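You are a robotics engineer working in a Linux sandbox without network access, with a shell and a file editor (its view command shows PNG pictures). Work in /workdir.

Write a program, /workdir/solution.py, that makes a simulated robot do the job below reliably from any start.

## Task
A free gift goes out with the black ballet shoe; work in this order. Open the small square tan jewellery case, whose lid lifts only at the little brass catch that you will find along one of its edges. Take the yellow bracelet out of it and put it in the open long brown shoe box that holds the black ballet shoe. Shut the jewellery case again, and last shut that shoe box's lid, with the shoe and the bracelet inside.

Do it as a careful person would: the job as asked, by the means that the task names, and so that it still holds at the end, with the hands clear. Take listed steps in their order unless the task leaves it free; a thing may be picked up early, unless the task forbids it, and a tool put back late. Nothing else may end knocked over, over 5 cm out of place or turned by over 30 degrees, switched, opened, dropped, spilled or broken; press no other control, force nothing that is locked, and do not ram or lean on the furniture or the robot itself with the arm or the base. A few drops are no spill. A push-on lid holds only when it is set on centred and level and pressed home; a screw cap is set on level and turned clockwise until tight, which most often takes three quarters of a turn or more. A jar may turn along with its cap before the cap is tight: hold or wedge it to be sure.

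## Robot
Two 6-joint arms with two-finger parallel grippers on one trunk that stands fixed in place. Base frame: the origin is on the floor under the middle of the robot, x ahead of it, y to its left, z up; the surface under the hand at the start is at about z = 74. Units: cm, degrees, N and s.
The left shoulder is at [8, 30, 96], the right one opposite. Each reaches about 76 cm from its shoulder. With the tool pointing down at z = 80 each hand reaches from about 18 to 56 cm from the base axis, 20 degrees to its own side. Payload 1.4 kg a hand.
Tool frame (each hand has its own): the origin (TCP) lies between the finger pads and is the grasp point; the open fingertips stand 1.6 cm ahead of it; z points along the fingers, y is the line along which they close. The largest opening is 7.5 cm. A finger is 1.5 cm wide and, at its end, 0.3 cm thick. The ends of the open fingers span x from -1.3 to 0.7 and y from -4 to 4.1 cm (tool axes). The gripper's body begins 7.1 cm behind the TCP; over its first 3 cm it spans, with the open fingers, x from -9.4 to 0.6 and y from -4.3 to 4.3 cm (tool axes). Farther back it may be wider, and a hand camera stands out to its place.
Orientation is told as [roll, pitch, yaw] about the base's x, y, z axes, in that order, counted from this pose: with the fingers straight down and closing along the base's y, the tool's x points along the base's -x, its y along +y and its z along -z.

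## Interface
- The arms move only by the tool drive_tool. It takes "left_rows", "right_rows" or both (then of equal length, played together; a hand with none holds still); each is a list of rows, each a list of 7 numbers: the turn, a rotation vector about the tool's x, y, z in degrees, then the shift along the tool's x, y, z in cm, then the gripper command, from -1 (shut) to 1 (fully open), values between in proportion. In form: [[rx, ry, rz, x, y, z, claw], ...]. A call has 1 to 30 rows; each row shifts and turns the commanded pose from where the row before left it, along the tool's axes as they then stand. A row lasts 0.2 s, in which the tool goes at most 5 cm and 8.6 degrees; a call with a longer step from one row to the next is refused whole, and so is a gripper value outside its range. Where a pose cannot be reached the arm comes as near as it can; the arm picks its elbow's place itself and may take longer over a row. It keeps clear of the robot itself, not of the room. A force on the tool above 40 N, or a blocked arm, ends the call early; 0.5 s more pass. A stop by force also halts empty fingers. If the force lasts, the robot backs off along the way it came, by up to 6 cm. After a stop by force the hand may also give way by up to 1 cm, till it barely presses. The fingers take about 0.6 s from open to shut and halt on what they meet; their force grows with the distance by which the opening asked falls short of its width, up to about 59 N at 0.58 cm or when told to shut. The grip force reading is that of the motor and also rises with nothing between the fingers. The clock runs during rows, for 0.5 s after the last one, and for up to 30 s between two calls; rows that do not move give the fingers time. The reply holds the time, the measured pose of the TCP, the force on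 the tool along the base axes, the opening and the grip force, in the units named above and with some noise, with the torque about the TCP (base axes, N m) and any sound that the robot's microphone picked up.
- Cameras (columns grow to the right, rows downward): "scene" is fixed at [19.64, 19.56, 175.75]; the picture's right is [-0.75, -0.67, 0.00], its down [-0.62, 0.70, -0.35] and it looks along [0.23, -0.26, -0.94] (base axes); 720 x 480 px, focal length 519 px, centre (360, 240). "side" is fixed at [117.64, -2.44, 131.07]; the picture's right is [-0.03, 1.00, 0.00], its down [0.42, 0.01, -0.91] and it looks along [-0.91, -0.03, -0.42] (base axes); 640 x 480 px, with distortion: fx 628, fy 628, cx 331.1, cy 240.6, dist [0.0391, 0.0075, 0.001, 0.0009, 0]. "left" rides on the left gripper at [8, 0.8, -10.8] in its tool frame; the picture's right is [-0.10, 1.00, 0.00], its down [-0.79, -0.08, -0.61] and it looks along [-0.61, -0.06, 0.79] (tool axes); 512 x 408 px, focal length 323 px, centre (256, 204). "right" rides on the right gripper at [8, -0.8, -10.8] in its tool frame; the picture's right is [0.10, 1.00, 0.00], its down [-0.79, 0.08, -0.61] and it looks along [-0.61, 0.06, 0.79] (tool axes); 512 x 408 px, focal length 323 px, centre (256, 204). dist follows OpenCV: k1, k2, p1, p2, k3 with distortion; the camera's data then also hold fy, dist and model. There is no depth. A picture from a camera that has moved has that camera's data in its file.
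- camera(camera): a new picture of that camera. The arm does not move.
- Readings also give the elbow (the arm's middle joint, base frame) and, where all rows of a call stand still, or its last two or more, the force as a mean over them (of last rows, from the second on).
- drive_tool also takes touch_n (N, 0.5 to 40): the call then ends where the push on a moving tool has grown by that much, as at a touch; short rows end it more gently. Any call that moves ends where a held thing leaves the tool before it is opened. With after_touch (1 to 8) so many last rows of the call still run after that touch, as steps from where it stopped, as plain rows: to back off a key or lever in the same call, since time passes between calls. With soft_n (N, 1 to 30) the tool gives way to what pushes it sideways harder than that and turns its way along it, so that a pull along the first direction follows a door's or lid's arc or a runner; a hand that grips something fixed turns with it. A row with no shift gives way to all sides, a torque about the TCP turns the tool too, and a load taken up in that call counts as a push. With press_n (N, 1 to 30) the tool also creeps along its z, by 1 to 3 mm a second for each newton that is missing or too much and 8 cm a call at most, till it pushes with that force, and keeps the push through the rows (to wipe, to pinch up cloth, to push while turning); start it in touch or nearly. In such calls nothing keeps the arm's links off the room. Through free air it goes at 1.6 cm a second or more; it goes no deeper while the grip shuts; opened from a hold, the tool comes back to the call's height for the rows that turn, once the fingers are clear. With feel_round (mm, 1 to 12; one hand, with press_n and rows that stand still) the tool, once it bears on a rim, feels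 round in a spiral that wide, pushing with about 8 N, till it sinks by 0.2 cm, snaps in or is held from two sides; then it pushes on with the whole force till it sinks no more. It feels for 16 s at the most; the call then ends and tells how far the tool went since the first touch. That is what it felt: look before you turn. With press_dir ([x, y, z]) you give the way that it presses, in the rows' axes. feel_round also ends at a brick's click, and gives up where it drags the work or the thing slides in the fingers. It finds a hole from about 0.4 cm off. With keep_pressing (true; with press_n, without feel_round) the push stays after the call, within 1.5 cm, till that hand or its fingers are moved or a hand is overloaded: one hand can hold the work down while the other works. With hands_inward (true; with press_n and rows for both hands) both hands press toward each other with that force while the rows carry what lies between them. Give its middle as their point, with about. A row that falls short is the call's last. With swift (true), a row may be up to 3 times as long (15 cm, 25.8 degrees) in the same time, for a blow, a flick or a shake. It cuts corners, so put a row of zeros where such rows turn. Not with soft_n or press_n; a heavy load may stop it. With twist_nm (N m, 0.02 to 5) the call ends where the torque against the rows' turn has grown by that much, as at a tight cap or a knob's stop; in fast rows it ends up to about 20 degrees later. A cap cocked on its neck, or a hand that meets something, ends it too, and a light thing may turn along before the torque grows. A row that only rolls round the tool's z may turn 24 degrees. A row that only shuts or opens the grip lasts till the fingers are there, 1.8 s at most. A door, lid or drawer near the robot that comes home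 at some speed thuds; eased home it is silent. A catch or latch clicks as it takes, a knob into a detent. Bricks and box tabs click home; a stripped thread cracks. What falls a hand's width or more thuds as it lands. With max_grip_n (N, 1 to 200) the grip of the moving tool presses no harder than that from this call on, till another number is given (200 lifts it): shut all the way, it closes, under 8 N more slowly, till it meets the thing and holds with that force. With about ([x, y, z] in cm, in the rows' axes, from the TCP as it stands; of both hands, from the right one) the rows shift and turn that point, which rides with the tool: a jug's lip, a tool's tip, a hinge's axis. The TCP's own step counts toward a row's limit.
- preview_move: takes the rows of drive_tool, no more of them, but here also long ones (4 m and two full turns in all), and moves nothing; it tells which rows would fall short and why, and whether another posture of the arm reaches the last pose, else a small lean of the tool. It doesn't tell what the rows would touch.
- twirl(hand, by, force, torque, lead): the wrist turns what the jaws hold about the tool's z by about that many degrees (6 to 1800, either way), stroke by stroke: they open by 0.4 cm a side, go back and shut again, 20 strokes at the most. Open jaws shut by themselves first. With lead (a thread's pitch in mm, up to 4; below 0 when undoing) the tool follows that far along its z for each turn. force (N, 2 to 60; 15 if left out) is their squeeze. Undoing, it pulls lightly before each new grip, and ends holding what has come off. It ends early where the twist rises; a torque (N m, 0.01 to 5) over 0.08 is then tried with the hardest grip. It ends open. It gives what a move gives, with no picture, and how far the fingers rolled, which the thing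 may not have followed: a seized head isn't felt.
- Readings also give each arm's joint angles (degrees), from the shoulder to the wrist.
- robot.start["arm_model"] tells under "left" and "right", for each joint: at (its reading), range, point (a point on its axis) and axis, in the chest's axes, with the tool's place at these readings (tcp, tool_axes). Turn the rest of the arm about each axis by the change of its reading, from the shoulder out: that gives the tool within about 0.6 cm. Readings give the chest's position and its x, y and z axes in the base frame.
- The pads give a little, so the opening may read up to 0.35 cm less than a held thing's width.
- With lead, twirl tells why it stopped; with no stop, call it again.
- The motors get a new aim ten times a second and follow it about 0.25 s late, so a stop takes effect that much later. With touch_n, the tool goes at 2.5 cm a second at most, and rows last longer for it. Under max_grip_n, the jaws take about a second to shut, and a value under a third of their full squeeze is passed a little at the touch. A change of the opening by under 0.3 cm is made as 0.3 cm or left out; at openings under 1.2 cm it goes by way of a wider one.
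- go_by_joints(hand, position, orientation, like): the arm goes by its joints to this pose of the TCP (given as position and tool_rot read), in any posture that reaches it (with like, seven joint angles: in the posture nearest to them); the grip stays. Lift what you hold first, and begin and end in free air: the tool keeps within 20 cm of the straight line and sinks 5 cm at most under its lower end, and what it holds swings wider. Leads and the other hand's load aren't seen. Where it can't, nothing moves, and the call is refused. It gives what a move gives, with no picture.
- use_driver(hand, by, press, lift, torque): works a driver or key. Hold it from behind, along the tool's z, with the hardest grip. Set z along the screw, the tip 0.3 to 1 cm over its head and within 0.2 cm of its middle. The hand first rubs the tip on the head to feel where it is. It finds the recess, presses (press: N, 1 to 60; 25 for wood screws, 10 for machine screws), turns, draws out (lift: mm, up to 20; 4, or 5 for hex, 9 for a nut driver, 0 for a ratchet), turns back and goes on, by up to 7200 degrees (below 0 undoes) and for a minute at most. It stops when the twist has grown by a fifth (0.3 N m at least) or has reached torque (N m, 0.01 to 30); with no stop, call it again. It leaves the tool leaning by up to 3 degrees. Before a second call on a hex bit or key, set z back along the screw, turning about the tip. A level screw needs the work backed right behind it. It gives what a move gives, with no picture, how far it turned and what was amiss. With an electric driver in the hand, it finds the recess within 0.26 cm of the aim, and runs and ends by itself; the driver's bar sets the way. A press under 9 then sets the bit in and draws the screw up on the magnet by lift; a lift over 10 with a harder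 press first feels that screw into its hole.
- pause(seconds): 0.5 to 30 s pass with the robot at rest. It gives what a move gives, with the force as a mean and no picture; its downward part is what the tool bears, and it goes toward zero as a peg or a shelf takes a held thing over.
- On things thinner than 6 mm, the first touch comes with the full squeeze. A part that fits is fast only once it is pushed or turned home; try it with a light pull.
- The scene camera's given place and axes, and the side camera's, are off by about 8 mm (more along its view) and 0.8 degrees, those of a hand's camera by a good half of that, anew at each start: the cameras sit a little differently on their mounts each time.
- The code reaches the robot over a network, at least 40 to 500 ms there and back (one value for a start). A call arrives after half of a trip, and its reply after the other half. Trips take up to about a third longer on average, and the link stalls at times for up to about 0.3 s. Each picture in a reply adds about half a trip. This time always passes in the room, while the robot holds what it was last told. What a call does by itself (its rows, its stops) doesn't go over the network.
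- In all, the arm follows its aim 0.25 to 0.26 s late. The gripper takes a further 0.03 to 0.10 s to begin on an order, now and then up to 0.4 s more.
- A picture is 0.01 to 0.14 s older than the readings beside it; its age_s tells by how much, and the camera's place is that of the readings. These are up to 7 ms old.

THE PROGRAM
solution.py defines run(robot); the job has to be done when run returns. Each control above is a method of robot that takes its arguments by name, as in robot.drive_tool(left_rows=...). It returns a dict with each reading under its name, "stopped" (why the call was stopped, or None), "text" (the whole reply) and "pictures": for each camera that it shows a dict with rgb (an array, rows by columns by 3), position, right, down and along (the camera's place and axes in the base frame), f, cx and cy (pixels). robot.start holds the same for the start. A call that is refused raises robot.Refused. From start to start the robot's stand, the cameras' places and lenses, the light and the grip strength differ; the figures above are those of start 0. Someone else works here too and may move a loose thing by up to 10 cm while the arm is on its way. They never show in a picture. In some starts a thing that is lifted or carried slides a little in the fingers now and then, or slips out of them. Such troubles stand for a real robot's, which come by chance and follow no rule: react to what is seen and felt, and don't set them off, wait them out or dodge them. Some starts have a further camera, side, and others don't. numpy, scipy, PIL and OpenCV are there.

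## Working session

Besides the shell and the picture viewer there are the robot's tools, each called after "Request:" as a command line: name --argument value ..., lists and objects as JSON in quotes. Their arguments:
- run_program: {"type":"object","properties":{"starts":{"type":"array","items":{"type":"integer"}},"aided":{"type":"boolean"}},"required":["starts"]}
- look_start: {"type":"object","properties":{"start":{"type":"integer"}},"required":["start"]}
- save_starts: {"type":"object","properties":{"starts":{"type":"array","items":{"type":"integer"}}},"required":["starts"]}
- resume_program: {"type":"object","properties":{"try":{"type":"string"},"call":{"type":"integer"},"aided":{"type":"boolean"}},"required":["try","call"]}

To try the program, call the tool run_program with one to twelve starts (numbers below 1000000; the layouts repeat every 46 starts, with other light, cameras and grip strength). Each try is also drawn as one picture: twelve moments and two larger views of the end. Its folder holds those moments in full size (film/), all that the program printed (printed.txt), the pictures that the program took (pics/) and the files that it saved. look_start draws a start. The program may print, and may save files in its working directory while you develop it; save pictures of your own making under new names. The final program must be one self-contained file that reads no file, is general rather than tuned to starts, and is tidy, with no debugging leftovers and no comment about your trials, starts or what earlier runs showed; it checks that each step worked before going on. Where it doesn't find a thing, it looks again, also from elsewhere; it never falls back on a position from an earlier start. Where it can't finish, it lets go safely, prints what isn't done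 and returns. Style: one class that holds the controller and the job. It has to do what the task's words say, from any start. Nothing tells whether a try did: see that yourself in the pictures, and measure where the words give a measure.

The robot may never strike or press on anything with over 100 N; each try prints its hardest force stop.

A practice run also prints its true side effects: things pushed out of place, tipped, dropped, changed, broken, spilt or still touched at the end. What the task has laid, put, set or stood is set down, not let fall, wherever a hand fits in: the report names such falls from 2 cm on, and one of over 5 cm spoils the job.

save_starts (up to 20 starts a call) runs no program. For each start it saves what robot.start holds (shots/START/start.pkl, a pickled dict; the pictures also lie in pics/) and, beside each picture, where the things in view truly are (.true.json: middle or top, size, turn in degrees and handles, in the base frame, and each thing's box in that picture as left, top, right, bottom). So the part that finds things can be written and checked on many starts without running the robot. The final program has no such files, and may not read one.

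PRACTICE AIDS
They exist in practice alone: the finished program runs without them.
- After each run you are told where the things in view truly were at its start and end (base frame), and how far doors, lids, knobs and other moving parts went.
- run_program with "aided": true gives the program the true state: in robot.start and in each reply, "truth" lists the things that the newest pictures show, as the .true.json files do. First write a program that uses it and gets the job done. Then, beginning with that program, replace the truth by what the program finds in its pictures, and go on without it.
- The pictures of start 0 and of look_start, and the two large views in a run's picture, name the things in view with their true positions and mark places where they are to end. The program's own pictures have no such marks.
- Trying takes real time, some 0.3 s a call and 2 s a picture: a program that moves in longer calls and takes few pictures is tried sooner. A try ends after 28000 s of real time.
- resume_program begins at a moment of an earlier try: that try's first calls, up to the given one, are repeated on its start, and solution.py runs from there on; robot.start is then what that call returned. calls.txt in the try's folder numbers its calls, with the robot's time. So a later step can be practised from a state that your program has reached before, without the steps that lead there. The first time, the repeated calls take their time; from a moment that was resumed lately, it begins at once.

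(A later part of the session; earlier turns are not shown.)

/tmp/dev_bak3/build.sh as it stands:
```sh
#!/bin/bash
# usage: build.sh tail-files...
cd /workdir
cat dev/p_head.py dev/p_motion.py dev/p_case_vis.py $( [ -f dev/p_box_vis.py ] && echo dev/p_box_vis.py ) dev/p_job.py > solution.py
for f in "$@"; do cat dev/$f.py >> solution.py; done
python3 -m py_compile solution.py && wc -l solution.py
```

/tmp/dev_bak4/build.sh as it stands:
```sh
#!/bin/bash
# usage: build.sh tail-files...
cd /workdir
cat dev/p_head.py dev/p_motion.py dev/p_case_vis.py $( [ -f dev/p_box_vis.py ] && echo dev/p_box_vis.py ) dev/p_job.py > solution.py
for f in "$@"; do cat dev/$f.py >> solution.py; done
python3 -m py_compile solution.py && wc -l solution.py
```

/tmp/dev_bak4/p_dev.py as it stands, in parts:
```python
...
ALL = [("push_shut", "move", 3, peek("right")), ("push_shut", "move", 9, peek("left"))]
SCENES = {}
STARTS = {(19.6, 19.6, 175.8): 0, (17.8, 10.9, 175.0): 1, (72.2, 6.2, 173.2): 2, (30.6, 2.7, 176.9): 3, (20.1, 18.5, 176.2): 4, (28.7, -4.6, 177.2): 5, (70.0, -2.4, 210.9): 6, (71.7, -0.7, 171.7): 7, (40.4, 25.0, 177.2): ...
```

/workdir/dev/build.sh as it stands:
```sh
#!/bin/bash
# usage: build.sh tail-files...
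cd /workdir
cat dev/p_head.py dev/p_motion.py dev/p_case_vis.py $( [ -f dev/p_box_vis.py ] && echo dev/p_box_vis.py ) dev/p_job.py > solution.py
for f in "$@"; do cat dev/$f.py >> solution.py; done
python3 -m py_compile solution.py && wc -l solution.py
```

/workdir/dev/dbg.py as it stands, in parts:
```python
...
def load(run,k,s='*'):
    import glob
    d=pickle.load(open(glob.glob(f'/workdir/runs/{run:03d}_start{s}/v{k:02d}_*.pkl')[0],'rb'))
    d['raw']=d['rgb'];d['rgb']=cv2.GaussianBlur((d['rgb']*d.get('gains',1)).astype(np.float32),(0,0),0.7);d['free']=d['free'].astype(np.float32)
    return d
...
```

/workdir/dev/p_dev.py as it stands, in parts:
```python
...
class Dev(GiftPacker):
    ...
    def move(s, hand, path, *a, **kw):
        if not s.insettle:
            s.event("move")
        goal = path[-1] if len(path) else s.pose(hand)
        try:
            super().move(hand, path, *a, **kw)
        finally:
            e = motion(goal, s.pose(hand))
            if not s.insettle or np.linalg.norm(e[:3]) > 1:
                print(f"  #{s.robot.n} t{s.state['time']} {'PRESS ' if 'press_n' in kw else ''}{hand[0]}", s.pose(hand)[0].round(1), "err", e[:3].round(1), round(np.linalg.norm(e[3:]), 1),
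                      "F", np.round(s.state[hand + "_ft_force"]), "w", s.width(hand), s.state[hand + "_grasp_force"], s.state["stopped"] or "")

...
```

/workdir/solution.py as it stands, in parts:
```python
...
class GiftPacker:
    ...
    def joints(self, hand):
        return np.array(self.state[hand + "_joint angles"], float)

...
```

Request:
run_program --starts '[118,119,120,121,122,123,124,125,126,127]'

```text
start 118: the program ran to its end; ended at 201 s after 115 calls; force stops 0; side effects: none; picture: runs/021_start118/film.png
truly, at the start (base frame, cm): jewelry case lid middle [53.0, -15.1, 78.0], turned to -0.0 degrees (shut 0.0, open 100.0); long shoe box top [46.9, 21.2, 74.3], turned -96.0 degrees; long shoe box lid middle [46.0, 11.4, 90.6], turned to 120.0 degrees (shut 0.0, open 150.0); slide sandal middle [49.9, 35.4, 87.5], turned -91.0 degrees; narrow shoe box lid middle [52.3, 35.6, 84.2], turned to -0.0 degrees (shut 0.0, open 150.0); long shoe box middle [46.1, 21.3, 79.1], turned -96.0 degrees; ballet shoe middle [46.9, 20.9, 77.4], turned -90.0 degrees; narrow shoe box middle [52.3, 34.9, 79.1], turned -93.0 degrees; jewelry case middle [53.0, -15.0, 75.4], turned 0.0 degrees; sneaker middle [54.3, 49.9, 92.8], turned -87.0 degrees; small carton lid middle [55.8, 53.2, 86.8], turned to -0.0 degrees (shut 0.0, open 150.0); small carton middle [55.8, 54.0, 80.3], turned -89.0 degrees; UV shoe sanitizer start key middle [69.4, -42.0, 79.6], slid to -0.0 (shut 0.0, open 0.5); jewelled sandal middle [79.2, 12.5, 86.7], turned -96.0 degrees; worn shoe box lid middle [78.0, 10.2, 84.2], turned to -0.0 degrees (shut 0.0, open 150.0); worn shoe box middle [78.8, 12.4, 79.1], turned -96.0 degrees
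truly, at the end (base frame, cm): jewelry case lid middle [52.9, -15.3, 78.0], turned to -0.0 degrees (shut 0.0, open 100.0); long shoe box top [46.9, 21.2, 74.3], turned -96.0 degrees; long shoe box lid middle [47.0, 21.9, 84.3], turned to -0.0 degrees (shut 0.0, open 150.0); jewelry case middle [52.9, -15.3, 75.4], turned 0.0 degrees; UV shoe sanitizer start key middle [69.4, -42.0, 79.6], slid to -0.0 (shut 0.0, open 0.5); slide sandal middle [49.9, 35.4, 87.5], turned -91.0 degrees; long shoe box middle [46.1, 21.3, 79.1], turned -96.0 degrees; ballet shoe middle [46.9, 20.9, 77.4], turned -90.0 degrees; narrow shoe box lid middle [52.3, 35.6, 84.2], turned to -0.0 degrees (shut 0.0, open 150.0); UV shoe sanitizer middle [88.2, -36.0, 81.7], turned -90.0 degrees; narrow shoe box middle [52.3, 34.9, 79.1], turned -93.0 degrees; UV shoe sanitizer lid middle [91.8, -36.0, 90.4], turned to -0.0 degrees (shut 0.0, open 105.0); sneaker middle [54.3, 49.9, 92.8], turned -87.0 degrees; worn shoe box lid middle [78.0, 10.2, 84.2], turned to -0.0 degrees (shut 0.0, open 150.0); jewelled sandal middle [79.2, 12.5, 86.7], turned -96.0 degrees; small carton lid middle [55.8, 53.2, 86.8], turned to -0.0 degrees (shut 0.0, open 150.0)
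truly, parts that move: jewelry case lid turns from 0 (shut) to 100 (open) degrees: -0 at the start, -0 to 92.9 on the way, -0 at the end; long shoe box lid turns from 0 (shut) to 150 (open) degrees: 120 at the start, -0 to 120.1 on the way, -0 at the end; narrow shoe box lid turns from 0 (shut) to 150 (open) degrees: -0 at the start, -0 to -0 on the way, -0 at the end; small carton lid turns from 0 (shut) to 150 (open) degrees: -0 at the start, -0 to -0 on the way, -0 at the end; UV shoe sanitizer start key slides from 0 (shut) to 5 (open) mm: -0 at the start, -0 to -0 on the way, -0 at the end; worn shoe box lid turns from 0 (shut) to 150 (open) degrees: -0 at the start, -0 to -0 on the way, -0 at the end; UV shoe sanitizer lid turns from 0 (shut) to 105 (open) degrees: -0 at the start, -0 to -0 on the way, -0 at the end
Done: the bracelet is in the shoe box, and both lids are shut.

start 119: the program ran to its end; ended at 210 s after 114 calls; force stops 0; side effects: none; picture: runs/021_start119/film.png
truly, at the start (base frame, cm): jewelry case lid middle [53.0, -20.1, 78.0], turned to -0.0 degrees (shut 0.0, open 100.0); long shoe box top [46.9, 16.2, 74.3], turned -96.0 degrees; long shoe box lid middle [46.0, 6.4, 90.6], turned to 120.0 degrees (shut 0.0, open 150.0); slide sandal middle [49.9, 30.4, 87.5], turned -91.0 degrees; narrow shoe box lid middle [52.3, 30.6, 84.2], turned to -0.0 degrees (shut 0.0, open 150.0); narrow shoe box middle [52.3, 29.9, 79.1], turned -93.0 degrees; long shoe box middle [46.1, 16.3, 79.1], turned -96.0 degrees; ballet shoe middle [46.9, 15.9, 77.4], turned -90.0 degrees; jewelry case middle [53.0, -20.0, 75.4], turned 0.0 degrees; sneaker middle [54.3, 44.9, 92.8], turned -87.0 degrees; small carton lid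 middle [55.8, 48.2, 86.8], turned to -0.0 degrees (shut 0.0, open 150.0); small carton middle [55.8, 49.0, 80.3], turned -89.0 degrees; jewelled sandal middle [79.2, 7.5, 86.7], turned -96.0 degrees
truly, at the end (base frame, cm): jewelry case lid middle [52.9, -19.9, 78.0], turned to -0.0 degrees (shut 0.0, open 100.0); long shoe box top [46.9, 16.2, 74.3], turned -95.0 degrees; long shoe box lid middle [47.0, 16.9, 84.3], turned to -0.0 degrees (shut 0.0, open 150.0); jewelry case middle [52.9, -19.8, 75.4], turned 1.0 degrees; slide sandal middle [49.9, 30.4, 87.5], turned -91.0 degrees; long shoe box middle [46.1, 16.3, 79.1], turned -95.0 degrees; narrow shoe box lid middle [52.3, 30.6, 84.2], turned to -0.0 degrees (shut 0.0, open 150.0); ballet shoe middle [46.9, 16.0, 77.4], turned -90.0 degrees; narrow shoe box middle [52.3, 29.9, 79.1], turned -93.0 degrees; wash dish middle [85.0, -22.0, 76.3], turned -90.0 degrees; UV shoe sanitizer middle [88.2, -41.0, 81.7], turned -90.0 degrees; sneaker middle [54.3, 44.9, 92.8], turned -87.0 degrees; UV shoe sanitizer lid middle [91.8, -41.0, 90.4], turned to -0.0 degrees (shut 0.0, open 105.0); worn shoe box lid middle [78.0, 5.2, 84.2], turned to -0.0 degrees (shut 0.0, open 150.0); small carton lid middle [55.8, 48.2, 86.8], turned to -0.0 degrees (shut 0.0, open 150.0); jewelled sandal middle [79.2, 7.5, 86.7], turned -96.0 degrees
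truly, parts that move: jewelry case lid turns from 0 (shut) to 100 (open) degrees: -0 at the start, -0 to 97 on the way, -0 at the end; long shoe box lid turns from 0 (shut) to 150 (open) degrees: 120 at the start, -0 to 120.1 on the way, -0 at the end; narrow shoe box lid turns from 0 (shut) to 150 (open) degrees: -0 at the start, -0 to -0 on the way, -0 at the end; small carton lid turns from 0 (shut) to 150 (open) degrees: -0 at the start, -0 to -0 on the way, -0 at the end; UV shoe sanitizer lid turns from 0 (shut) to 105 (open) degrees: -0 at the start, -0 to -0 on the way, -0 at the end; worn shoe box lid turns from 0 (shut) to 150 (open) degrees: -0 at the start, -0 to -0 on the way, -0 at the end; UV shoe sanitizer start key slides from 0 (shut) to 5 (open) mm: -0 at the start, -0 to -0 on the way, -0 at the end
Done: the bracelet is in the shoe box, and both lids are shut.

start 120: the program ran to its end; ended at 194 s after 112 calls; force stops 0; side effects: none; picture: runs/021_start120/film.png
truly, at the start (base frame, cm): jewelry case lid middle [53.0, -25.1, 78.0], turned to -0.0 degrees (shut 0.0, open 100.0); long shoe box top [46.9, 11.2, 74.3], turned -96.0 degrees; long shoe box lid middle [46.0, 1.4, 90.6], turned to 120.0 degrees (shut 0.0, open 150.0); slide sandal middle [49.9, 25.4, 87.5], turned -91.0 degrees; jewelry case middle [53.0, -25.0, 75.4], turned 0.0 degrees; narrow shoe box lid middle [52.3, 25.6, 84.2], turned to -0.0 degrees (shut 0.0, open 150.0); narrow shoe box middle [52.3, 24.9, 79.1], turned -93.0 degrees; sneaker middle [54.3, 39.9, 92.8], turned -87.0 degrees; long shoe box middle [46.1, 11.3, 79.1], turned -96.0 degrees; ballet shoe middle [46.9, 10.9, 77.4], turned -90.0 degrees; small carton lid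 middle [55.8, 43.2, 86.8], turned to -0.0 degrees (shut 0.0, open 150.0); small carton middle [55.8, 44.0, 80.3], turned -89.0 degrees; ballet shoe middle [62.0, 52.6, 90.9], turned -88.0 degrees
truly, at the end (base frame, cm): jewelry case lid middle [53.1, -25.2, 78.0], turned to -0.0 degrees (shut 0.0, open 100.0); long shoe box top [46.9, 11.2, 74.3], turned -96.0 degrees; long shoe box lid middle [47.0, 11.9, 84.3], turned to -0.0 degrees (shut 0.0, open 150.0); jewelry case middle [53.1, -25.1, 75.4], turned 0.0 degrees; slide sandal middle [49.9, 25.4, 87.5], turned -91.0 degrees; long shoe box middle [46.1, 11.3, 79.1], turned -96.0 degrees; ballet shoe middle [46.9, 10.9, 77.4], turned -90.0 degrees; narrow shoe box lid middle [52.3, 25.6, 84.2], turned to -0.0 degrees (shut 0.0, open 150.0); narrow shoe box middle [52.3, 24.9, 79.1], turned -93.0 degrees; wash dish middle [85.0, -27.0, 76.3], turned -90.0 degrees; sneaker middle [54.3, 39.9, 92.8], turned -87.0 degrees; UV shoe sanitizer middle [88.2, -46.0, 81.7], turned -90.0 degrees; worn shoe box lid middle [78.0, 0.2, 84.2], turned to -0.0 degrees (shut 0.0, open 150.0); small carton lid middle [55.8, 43.2, 86.8], turned to -0.0 degrees (shut 0.0, open 150.0); jewelled sandal middle [79.2, 2.5, 86.7], turned -96.0 degrees; UV shoe sanitizer lid middle [91.8, -46.0, 90.4], turned to -0.0 degrees (shut 0.0, open 105.0)
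truly, parts that move: jewelry case lid turns from 0 (shut) to 100 (open) degrees: -0 at the start, -0 to 98.4 on the way, -0 at the end; long shoe box lid turns from 0 (shut) to 150 (open) degrees: 120 at the start, -0 to 120.1 on the way, -0 at the end; narrow shoe box lid turns from 0 (shut) to 150 (open) degrees: -0 at the start, -0 to -0 on the way, -0 at the end; small carton lid turns from 0 (shut) to 150 (open) degrees: -0 at the start, -0 to -0 on the way, -0 at the end; worn shoe box lid turns from 0 (shut) to 150 (open) degrees: -0 at the start, -0 to -0 on the way, -0 at the end; UV shoe sanitizer lid turns from 0 (shut) to 105 (open) degrees: -0 at the start, -0 to -0 on the way, -0 at the end; UV shoe sanitizer start key slides from 0 (shut) to 5 (open) mm: -0 at the start, -0 to -0 on the way, -0 at the end
Done: the bracelet is in the shoe box, and both lids are shut.

start 121: the program ran to its end; ended at 199 s after 122 calls; force stops 0; side effects: none; picture: runs/021_start121/film.png
truly, at the start (base frame, cm): jewelry case lid middle [48.0, -20.1, 78.0], turned to -0.0 degrees (shut 0.0, open 100.0); long shoe box top [41.9, 16.2, 74.3], turned -96.0 degrees; long shoe box lid middle [41.0, 6.4, 90.6], turned to 120.0 degrees (shut 0.0, open 150.0); slide sandal middle [44.9, 30.4, 87.5], turned -91.0 degrees; narrow shoe box lid middle [47.3, 30.6, 84.2], turned to -0.0 degrees (shut 0.0, open 150.0); jewelry case middle [48.0, -20.0, 75.4], turned 0.0 degrees; narrow shoe box middle [47.3, 29.9, 79.1], turned -93.0 degrees; long shoe box middle [41.1, 16.3, 79.1], turned -96.0 degrees; ballet shoe middle [41.9, 15.9, 77.4], turned -90.0 degrees; sneaker middle [49.3, 44.9, 92.8], turned -87.0 degrees; small carton lid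 middle [50.8, 48.2, 86.8], turned to -0.0 degrees (shut 0.0, open 150.0); small carton middle [50.8, 49.0, 80.3], turned -89.0 degrees; ballet shoe middle [57.0, 57.6, 90.9], turned -88.0 degrees; UV shoe sanitizer middle [83.2, -41.0, 81.7], turned -90.0 degrees; wash dish middle [80.0, -22.0, 76.3], turned -90.0 degrees
truly, at the end (base frame, cm): jewelry case lid middle [48.0, -20.2, 78.0], turned to -0.0 degrees (shut 0.0, open 100.0); long shoe box lid middle [42.0, 16.9, 84.3], turned to -0.0 degrees (shut 0.0, open 150.0); jewelry case middle [48.0, -20.2, 75.4], turned -1.0 degrees; slide sandal middle [44.9, 30.4, 87.5], turned -91.0 degrees; long shoe box middle [41.1, 16.3, 79.1], turned -96.0 degrees; ballet shoe middle [41.9, 15.9, 77.4], turned -90.0 degrees; narrow shoe box lid middle [47.3, 30.6, 84.2], turned to -0.0 degrees (shut 0.0, open 150.0); wash dish middle [80.0, -22.0, 76.3], turned -90.0 degrees; narrow shoe box middle [47.3, 29.9, 79.1], turned -93.0 degrees; UV shoe sanitizer middle [83.2, -41.0, 81.7], turned -90.0 degrees; sneaker middle [49.3, 44.9, 92.8], turned -87.0 degrees; worn shoe box lid middle [73.0, 5.2, 84.2], turned to -0.0 degrees (shut 0.0, open 150.0); UV shoe sanitizer lid middle [86.8, -41.0, 90.4], turned to -0.0 degrees (shut 0.0, open 105.0); jewelled sandal middle [74.2, 7.5, 86.7], turned -96.0 degrees; small carton lid middle [50.8, 48.2, 86.8], turned to -0.0 degrees (shut 0.0, open 150.0); worn shoe box middle [73.8, 7.4, 79.1], turned -96.0 degrees
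truly, parts that move: jewelry case lid turns from 0 (shut) to 100 (open) degrees: -0 at the start, -0 to 100 on the way, -0 at the end; long shoe box lid turns from 0 (shut) to 150 (open) degrees: 120 at the start, -0 to 120.1 on the way, -0 at the end; narrow shoe box lid turns from 0 (shut) to 150 (open) degrees: -0 at the start, -0 to -0 on the way, -0 at the end; small carton lid turns from 0 (shut) to 150 (open) degrees: -0 at the start, -0 to -0 on the way, -0 at the end; worn shoe box lid turns from 0 (shut) to 150 (open) degrees: -0 at the start, -0 to -0 on the way, -0 at the end; UV shoe sanitizer lid turns from 0 (shut) to 105 (open) degrees: -0 at the start, -0 to -0 on the way, -0 at the end; UV shoe sanitizer start key slides from 0 (shut) to 5 (open) mm: -0 at the start, -0 to -0 on the way, -0 at the end
Done: the bracelet is in the shoe box, and both lids are shut.

start 122: the program ran to its end; ended at 281 s after 148 calls; force stops 0; side effects: none; picture: runs/021_start122/film.png
truly, at the start (base frame, cm): jewelry case lid middle [53.0, -15.1, 78.0], turned to -0.0 degrees (shut 0.0, open 100.0); long shoe box top [46.9, 21.2, 74.3], turned -96.0 degrees; long shoe box lid middle [46.0, 11.4, 90.6], turned to 120.0 degrees (shut 0.0, open 150.0); slide sandal middle [49.9, 35.4, 87.5], turned -91.0 degrees; narrow shoe box lid middle [52.3, 35.6, 84.2], turned to -0.0 degrees (shut 0.0, open 150.0); long shoe box middle [46.1, 21.3, 79.1], turned -96.0 degrees; ballet shoe middle [46.9, 20.9, 77.4], turned -90.0 degrees; narrow shoe box middle [52.3, 34.9, 79.1], turned -93.0 degrees; jewelry case middle [53.0, -15.0, 75.4], turned 0.0 degrees; sneaker middle [54.3, 49.9, 92.8], turned -87.0 degrees; small carton lid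 middle [55.8, 53.2, 86.8], turned to -0.0 degrees (shut 0.0, open 150.0); small carton middle [55.8, 54.0, 80.3], turned -89.0 degrees; UV shoe sanitizer start key middle [69.4, -42.0, 79.6], slid to -0.0 (shut 0.0, open 0.5); ballet shoe middle [62.0, 62.6, 90.9], turned -88.0 degrees; jewelled sandal middle [79.2, 12.5, 86.7], turned -96.0 degrees; worn shoe box lid middle [78.0, 10.2, 84.2], turned to -0.0 degrees (shut 0.0, open 150.0)
truly, at the end (base frame, cm): jewelry case lid middle [53.0, -15.4, 78.0], turned to -0.0 degrees (shut 0.0, open 100.0); long shoe box top [46.9, 21.2, 74.3], turned -95.0 degrees; long shoe box lid middle [47.0, 21.9, 84.3], turned to -0.0 degrees (shut 0.0, open 150.0); jewelry case middle [53.0, -15.3, 75.4], turned 1.0 degrees; UV shoe sanitizer start key middle [69.4, -42.0, 79.6], slid to -0.0 (shut 0.0, open 0.5); slide sandal middle [49.9, 35.4, 87.5], turned -91.0 degrees; long shoe box middle [46.1, 21.3, 79.1], turned -95.0 degrees; narrow shoe box lid middle [52.3, 35.6, 84.2], turned to -0.0 degrees (shut 0.0, open 150.0); ballet shoe middle [46.9, 20.9, 77.4], turned -90.0 degrees; wash dish middle [85.0, -17.0, 76.3], turned -90.0 degrees; narrow shoe box middle [52.3, 34.9, 79.1], turned -93.0 degrees; UV shoe sanitizer middle [88.2, -36.0, 81.7], turned -90.0 degrees; sneaker middle [54.3, 49.9, 92.8], turned -87.0 degrees; UV shoe sanitizer lid middle [91.8, -36.0, 90.4], turned to -0.0 degrees (shut 0.0, open 105.0); worn shoe box lid middle [78.0, 10.2, 84.2], turned to -0.0 degrees (shut 0.0, open 150.0); small carton lid middle [55.8, 53.2, 86.8], turned to -0.0 degrees (shut 0.0, open 150.0)
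truly, parts that move: jewelry case lid turns from 0 (shut) to 100 (open) degrees: -0 at the start, -0 to 98.4 on the way, -0 at the end; long shoe box lid turns from 0 (shut) to 150 (open) degrees: 120 at the start, -0 to 120.1 on the way, -0 at the end; narrow shoe box lid turns from 0 (shut) to 150 (open) degrees: -0 at the start, -0 to -0 on the way, -0 at the end; small carton lid turns from 0 (shut) to 150 (open) degrees: -0 at the start, -0 to -0 on the way, -0 at the end; UV shoe sanitizer start key slides from 0 (shut) to 5 (open) mm: -0 at the start, -0 to -0 on the way, -0 at the end; worn shoe box lid turns from 0 (shut) to 150 (open) degrees: -0 at the start, -0 to -0 on the way, -0 at the end; UV shoe sanitizer lid turns from 0 (shut) to 105 (open) degrees: -0 at the start, -0 to -0 on the way, -0 at the end; tall shoe box lid turns from 0 (shut) to 150 (open) degrees: -0 at the start, -0 to -0 on the way, -0 at the end
Trouble: the left hand didn't get to its place
Trouble: the left hand didn't get to its place
Done: the bracelet is in the shoe box, and both lids are shut.

start 123: the program ran to its end; ended at 191 s after 116 calls; force stops 0; side effects: none; picture: runs/021_start123/film.png
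truly, at the start (base frame, cm): jewelry case lid middle [53.0, -20.1, 78.0], turned to -0.0 degrees (shut 0.0, open 100.0); long shoe box top [46.9, 16.2, 74.3], turned -96.0 degrees; long shoe box lid middle [46.0, 6.4, 90.6], turned to 120.0 degrees (shut 0.0, open 150.0); slide sandal middle [49.9, 30.4, 87.5], turned -91.0 degrees; narrow shoe box lid middle [52.3, 30.6, 84.2], turned to -0.0 degrees (shut 0.0, open 150.0); narrow shoe box middle [52.3, 29.9, 79.1], turned -93.0 degrees; long shoe box middle [46.1, 16.3, 79.1], turned -96.0 degrees; ballet shoe middle [46.9, 15.9, 77.4], turned -90.0 degrees; jewelry case middle [53.0, -20.0, 75.4], turned 0.0 degrees; sneaker middle [54.3, 44.9, 92.8], turned -87.0 degrees; small carton lid middle [55.8, 48.2, 86.8], turned to -0.0 degrees (shut 0.0, open 150.0); small carton middle [55.8, 49.0, 80.3], turned -89.0 degrees; ballet shoe middle [62.0, 57.6, 90.9], turned -88.0 degrees; UV shoe sanitizer start key middle [69.4, -47.0, 79.6], slid to -0.0 (shut 0.0, open 0.5); jewelled sandal middle [79.2, 7.5, 86.7], turned -96.0 degrees
truly, at the end (base frame, cm): jewelry case lid middle [53.1, -20.0, 78.0], turned to -0.0 degrees (shut 0.0, open 100.0); long shoe box lid middle [47.0, 16.9, 84.3], turned to -0.0 degrees (shut 0.0, open 150.0); jewelry case middle [53.0, -19.9, 75.4], turned 1.0 degrees; slide sandal middle [49.9, 30.4, 87.5], turned -91.0 degrees; long shoe box middle [46.1, 16.3, 79.1], turned -95.0 degrees; ballet shoe middle [46.9, 15.9, 77.4], turned -90.0 degrees; narrow shoe box lid middle [52.3, 30.6, 84.2], turned to -0.0 degrees (shut 0.0, open 150.0); wash dish middle [85.0, -22.0, 76.3], turned -90.0 degrees; UV shoe sanitizer middle [88.2, -41.0, 81.7], turned -90.0 degrees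; narrow shoe box middle [52.3, 29.9, 79.1], turned -93.0 degrees; sneaker middle [54.3, 44.9, 92.8], turned -87.0 degrees; UV shoe sanitizer lid middle [91.8, -41.0, 90.4], turned to -0.0 degrees (shut 0.0, open 105.0); worn shoe box lid middle [78.0, 5.2, 84.2], turned to -0.0 degrees (shut 0.0, open 150.0); small carton lid middle [55.8, 48.2, 86.8], turned to -0.0 degrees (shut 0.0, open 150.0); jewelled sandal middle [79.2, 7.5, 86.7], turned -96.0 degrees
truly, parts that move: jewelry case lid turns from 0 (shut) to 100 (open) degrees: -0 at the start, -0 to 97.3 on the way, -0 at the end; long shoe box lid turns from 0 (shut) to 150 (open) degrees: 120 at the start, -0 to 120.1 on the way, -0 at the end; narrow shoe box lid turns from 0 (shut) to 150 (open) degrees: -0 at the start, -0 to -0 on the way, -0 at the end; small carton lid turns from 0 (shut) to 150 (open) degrees: -0 at the start, -0 to -0 on the way, -0 at the end; UV shoe sanitizer start key slides from 0 (shut) to 5 (open) mm: -0 at the start, -0 to -0 on the way, -0 at the end; UV shoe sanitizer lid turns from 0 (shut) to 105 (open) degrees: -0 at the start, -0 to -0 on the way, -0 at the end; worn shoe box lid turns from 0 (shut) to 150 (open) degrees: -0 at the start, -0 to -0 on the way, -0 at the end
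Done: the bracelet is in the shoe box, and both lids are shut.

start 124: the program ran to its end; ended at 218 s after 119 calls; force stops 0; side effects: none; picture: runs/021_start124/film.png
truly, at the start (base frame, cm): jewelry case lid middle [48.0, -20.1, 78.0], turned to -0.0 degrees (shut 0.0, open 100.0); long shoe box top [41.9, 16.2, 74.3], turned -96.0 degrees; long shoe box lid middle [41.0, 6.4, 90.6], turned to 120.0 degrees (shut 0.0, open 150.0); slide sandal middle [44.9, 30.4, 87.5], turned -91.0 degrees; narrow shoe box lid middle [47.3, 30.6, 84.2], turned to -0.0 degrees (shut 0.0, open 150.0); jewelry case middle [48.0, -20.0, 75.4], turned 0.0 degrees; narrow shoe box middle [47.3, 29.9, 79.1], turned -93.0 degrees; long shoe box middle [41.1, 16.3, 79.1], turned -96.0 degrees; ballet shoe middle [41.9, 15.9, 77.4], turned -90.0 degrees; sneaker middle [49.3, 44.9, 92.8], turned -87.0 degrees; small carton lid middle [50.8, 48.2, 86.8], turned to -0.0 degrees (shut 0.0, open 150.0); small carton middle [50.8, 49.0, 80.3], turned -89.0 degrees; ballet shoe middle [57.0, 57.6, 90.9], turned -88.0 degrees; UV shoe sanitizer middle [83.2, -41.0, 81.7], turned -90.0 degrees; wash dish middle [80.0, -22.0, 76.3], turned -90.0 degrees
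truly, at the end (base frame, cm): jewelry case lid middle [47.9, -19.9, 78.0], turned to -0.0 degrees (shut 0.0, open 100.0); long shoe box top [41.9, 16.2, 74.3], turned -95.0 degrees; long shoe box lid middle [42.0, 16.9, 84.3], turned to -0.0 degrees (shut 0.0, open 150.0); jewelry case middle [47.9, -19.8, 75.4], turned -1.0 degrees; slide sandal middle [44.9, 30.4, 87.5], turned -91.0 degrees; long shoe box middle [41.1, 16.3, 79.1], turned -95.0 degrees; narrow shoe box lid middle [47.3, 30.6, 84.2], turned to -0.0 degrees (shut 0.0, open 150.0); ballet shoe middle [41.9, 15.9, 77.4], turned -90.0 degrees; narrow shoe box middle [47.3, 29.9, 79.1], turned -93.0 degrees; wash dish middle [80.0, -22.0, 76.3], turned -90.0 degrees; UV shoe sanitizer middle [83.2, -41.0, 81.7], turned -90.0 degrees; sneaker middle [49.3, 44.9, 92.8], turned -87.0 degrees; worn shoe box lid middle [73.0, 5.2, 84.2], turned to -0.0 degrees (shut 0.0, open 150.0); UV shoe sanitizer lid middle [86.8, -41.0, 90.4], turned to -0.0 degrees (shut 0.0, open 105.0); jewelled sandal middle [74.2, 7.5, 86.7], turned -96.0 degrees; small carton lid middle [50.8, 48.2, 86.8], turned to -0.0 degrees (shut 0.0, open 150.0)
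truly, parts that move: jewelry case lid turns from 0 (shut) to 100 (open) degrees: -0 at the start, -0 to 100 on the way, -0 at the end; long shoe box lid turns from 0 (shut) to 150 (open) degrees: 120 at the start, -0 to 120.1 on the way, -0 at the end; narrow shoe box lid turns from 0 (shut) to 150 (open) degrees: -0 at the start, -0 to -0 on the way, -0 at the end; small carton lid turns from 0 (shut) to 150 (open) degrees: -0 at the start, -0 to -0 on the way, -0 at the end; worn shoe box lid turns from 0 (shut) to 150 (open) degrees: -0 at the start, -0 to -0 on the way, -0 at the end; UV shoe sanitizer lid turns from 0 (shut) to 105 (open) degrees: -0 at the start, -0 to -0 on the way, -0 at the end; UV shoe sanitizer start key slides from 0 (shut) to 5 (open) mm: -0 at the start, -0 to -0 on the way, -0 at the end
Done: the bracelet is in the shoe box, and both lids are shut.

start 125: the program ran to its end; ended at 210 s after 115 calls; force stops 0; side effects: none; picture: runs/021_start125/film.png
truly, at the start (base frame, cm): jewelry case lid middle [53.0, -15.1, 78.0], turned to -0.0 degrees (shut 0.0, open 100.0); long shoe box top [46.9, 21.2, 74.3], turned -96.0 degrees; long shoe box lid middle [46.0, 11.4, 90.6], turned to 120.0 degrees (shut 0.0, open 150.0); slide sandal middle [49.9, 35.4, 87.5], turned -91.0 degrees; narrow shoe box lid middle [52.3, 35.6, 84.2], turned to -0.0 degrees (shut 0.0, open 150.0); long shoe box middle [46.1, 21.3, 79.1], turned -96.0 degrees; ballet shoe middle [46.9, 20.9, 77.4], turned -90.0 degrees; narrow shoe box middle [52.3, 34.9, 79.1], turned -93.0 degrees; jewelry case middle [53.0, -15.0, 75.4], turned 0.0 degrees; sneaker middle [54.3, 49.9, 92.8], turned -87.0 degrees; small carton lid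 middle [55.8, 53.2, 86.8], turned to -0.0 degrees (shut 0.0, open 150.0); small carton middle [55.8, 54.0, 80.3], turned -89.0 degrees; jewelled sandal middle [79.2, 12.5, 86.7], turned -96.0 degrees; worn shoe box lid middle [78.0, 10.2, 84.2], turned to -0.0 degrees (shut 0.0, open 150.0); worn shoe box middle [78.8, 12.4, 79.1], turned -96.0 degrees
truly, at the end (base frame, cm): jewelry case lid middle [53.9, -14.6, 78.0], turned to -0.0 degrees (shut 0.0, open 100.0); long shoe box lid middle [47.0, 21.9, 84.3], turned to -0.0 degrees (shut 0.0, open 150.0); jewelry case middle [53.9, -14.6, 75.4], turned 3.0 degrees; slide sandal middle [49.9, 35.4, 87.5], turned -91.0 degrees; long shoe box middle [46.1, 21.3, 79.1], turned -95.0 degrees; narrow shoe box lid middle [52.3, 35.6, 84.2], turned to -0.0 degrees (shut 0.0, open 150.0); ballet shoe middle [46.9, 21.0, 77.4], turned -89.0 degrees; narrow shoe box middle [52.3, 34.9, 79.1], turned -93.0 degrees; sneaker middle [54.3, 49.9, 92.8], turned -87.0 degrees; UV shoe sanitizer middle [88.2, -36.0, 81.7], turned -90.0 degrees; worn shoe box lid middle [78.0, 10.2, 84.2], turned to -0.0 degrees (shut 0.0, open 150.0); small carton lid middle [55.8, 53.2, 86.8], turned to -0.0 degrees (shut 0.0, open 150.0); jewelled sandal middle [79.2, 12.5, 86.7], turned -96.0 degrees; UV shoe sanitizer lid middle [91.8, -36.0, 90.4], turned to -0.0 degrees (shut 0.0, open 105.0)
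truly, parts that move: jewelry case lid turns from 0 (shut) to 100 (open) degrees: -0 at the start, -0 to 91.8 on the way, -0 at the end; long shoe box lid turns from 0 (shut) to 150 (open) degrees: 120 at the start, -0 to 120.1 on the way, -0 at the end; narrow shoe box lid turns from 0 (shut) to 150 (open) degrees: -0 at the start, -0 to -0 on the way, -0 at the end; small carton lid turns from 0 (shut) to 150 (open) degrees: -0 at the start, -0 to -0 on the way, -0 at the end; worn shoe box lid turns from 0 (shut) to 150 (open) degrees: -0 at the start, -0 to -0 on the way, -0 at the end; UV shoe sanitizer lid turns from 0 (shut) to 105 (open) degrees: -0 at the start, -0 to -0 on the way, -0 at the end; UV shoe sanitizer start key slides from 0 (shut) to 5 (open) mm: -0 at the start, -0 to -0 on the way, -0 at the end
Done: the bracelet is in the shoe box, and both lids are shut.

start 126: the program ran to its end; ended at 193 s after 112 calls; force stops 0; side effects: none; picture: runs/021_start126/film.png
truly, at the start (base frame, cm): jewelry case lid middle [53.0, -20.1, 78.0], turned to -0.0 degrees (shut 0.0, open 100.0); long shoe box top [46.9, 16.2, 74.3], turned -96.0 degrees; long shoe box lid middle [46.0, 6.4, 90.6], turned to 120.0 degrees (shut 0.0, open 150.0); slide sandal middle [49.9, 30.4, 87.5], turned -91.0 degrees; narrow shoe box lid middle [52.3, 30.6, 84.2], turned to -0.0 degrees (shut 0.0, open 150.0); narrow shoe box middle [52.3, 29.9, 79.1], turned -93.0 degrees; long shoe box middle [46.1, 16.3, 79.1], turned -96.0 degrees; ballet shoe middle [46.9, 15.9, 77.4], turned -90.0 degrees; jewelry case middle [53.0, -20.0, 75.4], turned 0.0 degrees; sneaker middle [54.3, 44.9, 92.8], turned -87.0 degrees; small carton lid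 middle [55.8, 48.2, 86.8], turned to -0.0 degrees (shut 0.0, open 150.0); small carton middle [55.8, 49.0, 80.3], turned -89.0 degrees; UV shoe sanitizer start key middle [69.4, -47.0, 79.6], slid to -0.0 (shut 0.0, open 0.5); jewelled sandal middle [79.2, 7.5, 86.7], turned -96.0 degrees
truly, at the end (base frame, cm): jewelry case lid middle [52.8, -19.6, 78.0], turned to -0.0 degrees (shut 0.0, open 100.0); long shoe box lid middle [47.0, 16.9, 84.3], turned to -0.0 degrees (shut 0.0, open 150.0); jewelry case middle [52.8, -19.5, 75.4], turned -1.0 degrees; slide sandal middle [49.9, 30.4, 87.5], turned -91.0 degrees; UV shoe sanitizer start key middle [69.4, -47.0, 79.6], slid to -0.0 (shut 0.0, open 0.5); long shoe box middle [46.1, 16.3, 79.1], turned -96.0 degrees; ballet shoe middle [46.9, 15.9, 77.4], turned -90.0 degrees; narrow shoe box lid middle [52.3, 30.6, 84.2], turned to -0.0 degrees (shut 0.0, open 150.0); wash dish middle [85.0, -22.0, 76.3], turned -90.0 degrees; narrow shoe box middle [52.3, 29.9, 79.1], turned -93.0 degrees; UV shoe sanitizer middle [88.2, -41.0, 81.7], turned -90.0 degrees; worn shoe box lid middle [78.0, 5.2, 84.2], turned to -0.0 degrees (shut 0.0, open 150.0); sneaker middle [54.3, 44.9, 92.8], turned -87.0 degrees; jewelled sandal middle [79.2, 7.5, 86.7], turned -96.0 degrees; UV shoe sanitizer lid middle [91.8, -41.0, 90.4], turned to -0.0 degrees (shut 0.0, open 105.0); worn shoe box middle [78.8, 7.4, 79.1], turned -96.0 degrees
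truly, parts that move: jewelry case lid turns from 0 (shut) to 100 (open) degrees: -0 at the start, -0 to 92.5 on the way, -0 at the end; long shoe box lid turns from 0 (shut) to 150 (open) degrees: 120 at the start, -0 to 120.1 on the way, -0 at the end; narrow shoe box lid turns from 0 (shut) to 150 (open) degrees: -0 at the start, -0 to -0 on the way, -0 at the end; small carton lid turns from 0 (shut) to 150 (open) degrees: -0 at the start, -0 to -0 on the way, -0 at the end; UV shoe sanitizer start key slides from 0 (shut) to 5 (open) mm: -0 at the start, -0 to -0 on the way, -0 at the end; worn shoe box lid turns from 0 (shut) to 150 (open) degrees: -0 at the start, -0 to -0 on the way, -0 at the end; UV shoe sanitizer lid turns from 0 (shut) to 105 (open) degrees: -0 at the start, -0 to -0 on the way, -0 at the end
Done: the bracelet is in the shoe box, and both lids are shut.

start 127: the program ran to its end; ended at 220 s after 115 calls; force stops 0; side effects: none; picture: runs/021_start127/film.png
truly, at the start (base frame, cm): jewelry case lid middle [53.0, -15.1, 78.0], turned to -0.0 degrees (shut 0.0, open 100.0); long shoe box top [46.9, 21.2, 74.3], turned -96.0 degrees; long shoe box lid middle [46.0, 11.4, 90.6], turned to 120.0 degrees (shut 0.0, open 150.0); slide sandal middle [49.9, 35.4, 87.5], turned -91.0 degrees; narrow shoe box lid middle [52.3, 35.6, 84.2], turned to -0.0 degrees (shut 0.0, open 150.0); long shoe box middle [46.1, 21.3, 79.1], turned -96.0 degrees; ballet shoe middle [46.9, 20.9, 77.4], turned -90.0 degrees; narrow shoe box middle [52.3, 34.9, 79.1], turned -93.0 degrees; jewelry case middle [53.0, -15.0, 75.4], turned 0.0 degrees; sneaker middle [54.3, 49.9, 92.8], turned -87.0 degrees; small carton lid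 middle [55.8, 53.2, 86.8], turned to -0.0 degrees (shut 0.0, open 150.0); small carton middle [55.8, 54.0, 80.3], turned -89.0 degrees; jewelled sandal middle [79.2, 12.5, 86.7], turned -96.0 degrees; worn shoe box lid middle [78.0, 10.2, 84.2], turned to -0.0 degrees (shut 0.0, open 150.0); worn shoe box middle [78.8, 12.4, 79.1], turned -96.0 degrees
truly, at the end (base frame, cm): jewelry case lid middle [53.1, -14.7, 78.0], turned to -0.0 degrees (shut 0.0, open 100.0); long shoe box lid middle [47.0, 21.9, 84.3], turned to -0.0 degrees (shut 0.0, open 150.0); jewelry case middle [53.1, -14.6, 75.4], turned 2.0 degrees; slide sandal middle [49.9, 35.4, 87.5], turned -91.0 degrees; long shoe box middle [46.1, 21.3, 79.1], turned -95.0 degrees; ballet shoe middle [46.9, 20.9, 77.4], turned -90.0 degrees; narrow shoe box lid middle [52.3, 35.6, 84.2], turned to -0.0 degrees (shut 0.0, open 150.0); narrow shoe box middle [52.3, 34.9, 79.1], turned -93.0 degrees; sneaker middle [54.3, 49.9, 92.8], turned -87.0 degrees; UV shoe sanitizer middle [88.2, -36.0, 81.7], turned -90.0 degrees; worn shoe box lid middle [78.0, 10.2, 84.2], turned to -0.0 degrees (shut 0.0, open 150.0); jewelled sandal middle [79.2, 12.5, 86.7], turned -96.0 degrees; small carton lid middle [55.8, 53.2, 86.8], turned to -0.0 degrees (shut 0.0, open 150.0); worn shoe box middle [78.8, 12.4, 79.1], turned -96.0 degrees
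truly, parts that move: jewelry case lid turns from 0 (shut) to 100 (open) degrees: -0 at the start, -0 to 93 on the way, -0 at the end; long shoe box lid turns from 0 (shut) to 150 (open) degrees: 120 at the start, -0 to 120.1 on the way, -0 at the end; narrow shoe box lid turns from 0 (shut) to 150 (open) degrees: -0 at the start, -0 to -0 on the way, -0 at the end; small carton lid turns from 0 (shut) to 150 (open) degrees: -0 at the start, -0 to -0 on the way, -0 at the end; worn shoe box lid turns from 0 (shut) to 150 (open) degrees: -0 at the start, -0 to -0 on the way, -0 at the end; UV shoe sanitizer lid turns from 0 (shut) to 105 (open) degrees: -0 at the start, -0 to -0 on the way, -0 at the end; UV shoe sanitizer start key slides from 0 (shut) to 5 (open) mm: -0 at the start, -0 to -0 on the way, -0 at the end
Done: the bracelet is in the shoe box, and both lids are shut.
```

```bash
cd /workdir; ls runs/021_start122 runs/021_start122/pics | head -90 | tr '\n' ' '; echo; cut -c1-200 runs/021_start122/calls.txt | sed -n '55,125p'
```

```text
runs/021_start122: calls.txt film film.png pics printed.txt solution.py  runs/021_start122/pics: 000_left.json 000_left.png 000_right.json 000_right.png 000_scene.json 000_scene.png 000_side.json 000_side.png 001_scene.json 001_scene.png 005_left.json 005_left.png 006_scene.json 006_scene.png 009_right.json 009_right.png 012_right.json 012_right.png 015_right.json 015_right.png 025_right.json 025_right.png 034_right.json 034_right.png 037_right.json 037_right.png 038_right.json 038_right.png 040_left.json 040_left.png 041_left.json 041_left.png 047_right.json 047_right.png 053_right.json 053_right.png 055_right.json 055_right.png 071_right.json 071_right.png 074_left.json 074_left.png 077_right.json 077_right.png 078_left.json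 078_left.png 092_left.json 092_left.png 106_left.json 106_left.png 113_left.json 113_left.png 123_left.json 123_left.png 128_left.json 128_left.png 134_left.json 134_left.png 138_left.json 138_left.png 147_left.json 147_left.png 148_left.json 148_left.png 151_right.json 151_right.png 154_right.json 154_right.png 163_right.json 163_right.png 165_left.json 165_left.png 167_left.json 167_left.png 171_left.json 171_left.png 179_left.json 179_left.png 
55 98.3 s drive_tool
56 100.1 s drive_tool
57 100.5 s camera
58 104.9 s drive_tool
59 105.3 s camera
60 110.7 s drive_tool
61 111.0 s camera
62 111.6 s camera
63 113.4 s drive_tool
64 114.7 s drive_tool
65 119.3 s drive_tool
66 121.2 s drive_tool
67 122.4 s drive_tool
68 124.3 s drive_tool
69 125.5 s drive_tool
70 127.6 s drive_tool
71 132.0 s drive_tool
72 133.1 s drive_tool
73 134.1 s drive_tool
74 134.4 s camera
75 136.3 s drive_tool
76 137.4 s drive_tool
77 138.4 s drive_tool
78 139.5 s drive_tool
79 141.3 s drive_tool
80 142.8 s drive_tool
81 144.0 s drive_tool
82 147.1 s drive_tool
83 149.8 s drive_tool
84 151.7 s drive_tool
85 152.0 s camera
86 156.7 s drive_tool
87 157.7 s drive_tool
88 158.8 s drive_tool
89 160.0 s drive_tool
90 161.1 s drive_tool
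91 161.4 s camera
92 163.7 s drive_tool
93 164.8 s drive_tool
94 165.9 s drive_tool
95 167.1 s drive_tool
96 169.3 s drive_tool
97 170.6 s drive_tool
98 173.6 s drive_tool
99 175.5 s drive_tool
100 175.9 s camera
101 180.2 s drive_tool
102 181.2 s drive_tool
103 182.4 s drive_tool
104 182.7 s camera
105 184.5 s drive_tool
106 185.7 s drive_tool
107 187.5 s drive_tool
108 188.6 s drive_tool
109 189.6 s drive_tool
110 190.0 s camera
111 191.7 s drive_tool
112 193.2 s drive_tool
113 193.5 s camera
114 195.3 s drive_tool
115 198.0 s drive_tool
116 200.3 s drive_tool
117 201.9 s drive_tool
118 203.6 s drive_tool
119 205.4 s drive_tool
120 208.1 s drive_tool
121 208.4 s camera
122 209.8 s camera
123 216.8 s drive_tool
124 217.2 s camera
125 221.1 s drive_tool
```

View /workdir/runs/021_start122/film.png

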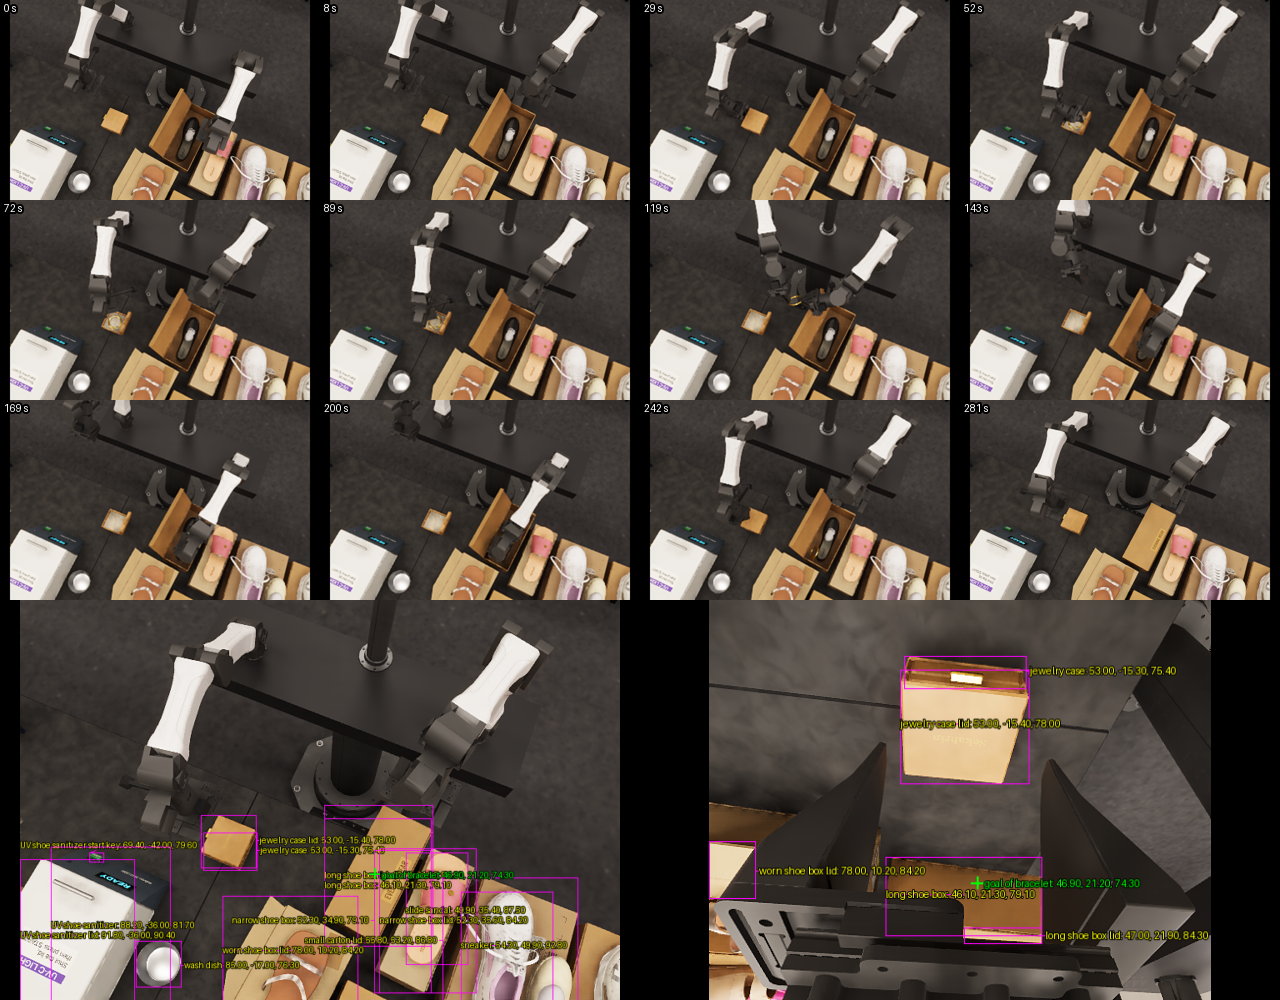

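```bash
cd /workdir; cp solution.py /tmp/final_v1.py; cd dev; python3 - <<'E'
import re
s=open('p_dev.py').read()
s=re.sub(r'SCENES = \{30:.*?\]\}\n','SCENES = {}\n',s,flags=re.S)
s=s.replace("if not s.insettle or np.linalg.norm(e[:3]) > 1:","if not s.insettle or np.linalg.norm(e[:3]) > 0.45:")
s=s.replace('''s.state["stopped"] or "")''','''s.state["stopped"] or "", s.joints(hand).round(1) if s.insettle else "")''')
open('p_dev.py','w').write(s)
E
grep -n "^SCENES\|^ALL" p_dev.py; cd ..; dev/build.sh p_dev
python3 - <<'E'
import json,numpy as np
for k in ('092','106','113','123','128','134','138'):
    d=json.load(open(f'/workdir/runs/021_start122/pics/{k}_left.json')); print(k,d['position'],d['along'])
E
```

```text
159:ALL = []
160:SCENES = {}
1353 solution.py
092 [43.15, 24.02, 108.42] [0.852, -0.2694, -0.449]
106 [19.39, 25.56, 111.18] [0.858, -0.1977, -0.4741]
113 [43.2, 24.4, 108.61] [0.8526, -0.2919, -0.4335]
123 [19.28, 26.25, 110.94] [0.8593, -0.2053, -0.4685]
128 [42.34, 23.5, 108.43] [0.8885, -0.2642, -0.3753]
134 [42.49, 22.47, 97.84] [0.8843, -0.2659, -0.3837]
138 [42.26, 21.56, 92.16] [0.8922, -0.2639, -0.3664]
```

Request:
run_program --starts '[122]' --aided true

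```text
start 122: the program ran to its end; ended at 274 s after 144 calls; force stops 0; side effects: none; picture: runs/022_start122/film.png
truly, at the start (base frame, cm): jewelry case lid middle [53.0, -15.1, 78.0], turned to -0.0 degrees (shut 0.0, open 100.0); long shoe box top [46.9, 21.2, 74.3], turned -96.0 degrees; long shoe box lid middle [46.0, 11.4, 90.6], turned to 120.0 degrees (shut 0.0, open 150.0); slide sandal middle [49.9, 35.4, 87.5], turned -91.0 degrees; narrow shoe box lid middle [52.3, 35.6, 84.2], turned to -0.0 degrees (shut 0.0, open 150.0); long shoe box middle [46.1, 21.3, 79.1], turned -96.0 degrees; ballet shoe middle [46.9, 20.9, 77.4], turned -90.0 degrees; narrow shoe box middle [52.3, 34.9, 79.1], turned -93.0 degrees; jewelry case middle [53.0, -15.0, 75.4], turned 0.0 degrees; sneaker middle [54.3, 49.9, 92.8], turned -87.0 degrees; small carton lid middle [55.8, 53.2, 86.8], turned to -0.0 degrees (shut 0.0, open 150.0); small carton middle [55.8, 54.0, 80.3], turned -89.0 degrees; UV shoe sanitizer start key middle [69.4, -42.0, 79.6], slid to -0.0 (shut 0.0, open 0.5); ballet shoe middle [62.0, 62.6, 90.9], turned -88.0 degrees; jewelled sandal middle [79.2, 12.5, 86.7], turned -96.0 degrees; worn shoe box lid middle [78.0, 10.2, 84.2], turned to -0.0 degrees (shut 0.0, open 150.0)
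truly, at the end (base frame, cm): jewelry case lid middle [52.9, -15.2, 78.0], turned to -0.0 degrees (shut 0.0, open 100.0); long shoe box top [46.9, 21.2, 74.3], turned -95.0 degrees; long shoe box lid middle [47.0, 21.9, 84.3], turned to -0.0 degrees (shut 0.0, open 150.0); jewelry case middle [52.9, -15.1, 75.4], turned 1.0 degrees; UV shoe sanitizer start key middle [69.4, -42.0, 79.6], slid to -0.0 (shut 0.0, open 0.5); slide sandal middle [49.9, 35.4, 87.5], turned -91.0 degrees; long shoe box middle [46.1, 21.3, 79.1], turned -95.0 degrees; narrow shoe box lid middle [52.3, 35.6, 84.2], turned to -0.0 degrees (shut 0.0, open 150.0); ballet shoe middle [46.9, 20.9, 77.4], turned -90.0 degrees; wash dish middle [85.0, -17.0, 76.3], turned -90.0 degrees; narrow shoe box middle [52.3, 34.9, 79.1], turned -93.0 degrees; UV shoe sanitizer middle [88.2, -36.0, 81.7], turned -90.0 degrees; sneaker middle [54.3, 49.9, 92.8], turned -87.0 degrees; UV shoe sanitizer lid middle [91.8, -36.0, 90.4], turned to -0.0 degrees (shut 0.0, open 105.0); worn shoe box lid middle [78.0, 10.2, 84.2], turned to -0.0 degrees (shut 0.0, open 150.0); small carton lid middle [55.8, 53.2, 86.8], turned to -0.0 degrees (shut 0.0, open 150.0)
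truly, parts that move: jewelry case lid turns from 0 (shut) to 100 (open) degrees: -0 at the start, -0 to 99.1 on the way, -0 at the end; long shoe box lid turns from 0 (shut) to 150 (open) degrees: 120 at the start, -0 to 120.1 on the way, -0 at the end; narrow shoe box lid turns from 0 (shut) to 150 (open) degrees: -0 at the start, -0 to -0 on the way, -0 at the end; small carton lid turns from 0 (shut) to 150 (open) degrees: -0 at the start, -0 to -0 on the way, -0 at the end; UV shoe sanitizer start key slides from 0 (shut) to 5 (open) mm: -0 at the start, -0 to -0 on the way, -0 at the end; worn shoe box lid turns from 0 (shut) to 150 (open) degrees: -0 at the start, -0 to -0 on the way, -0 at the end; UV shoe sanitizer lid turns from 0 (shut) to 105 (open) degrees: -0 at the start, -0 to -0 on the way, -0 at the end; tall shoe box lid turns from 0 (shut) to 150 (open) degrees: -0 at the start, -0 to -0 on the way, -0 at the end
t137.6 move_bracelet: the left hand didn't get to its place
t162.5 move_bracelet: the left hand didn't get to its place
Done: the bracelet is in the shoe box, and both lids are shut.
```

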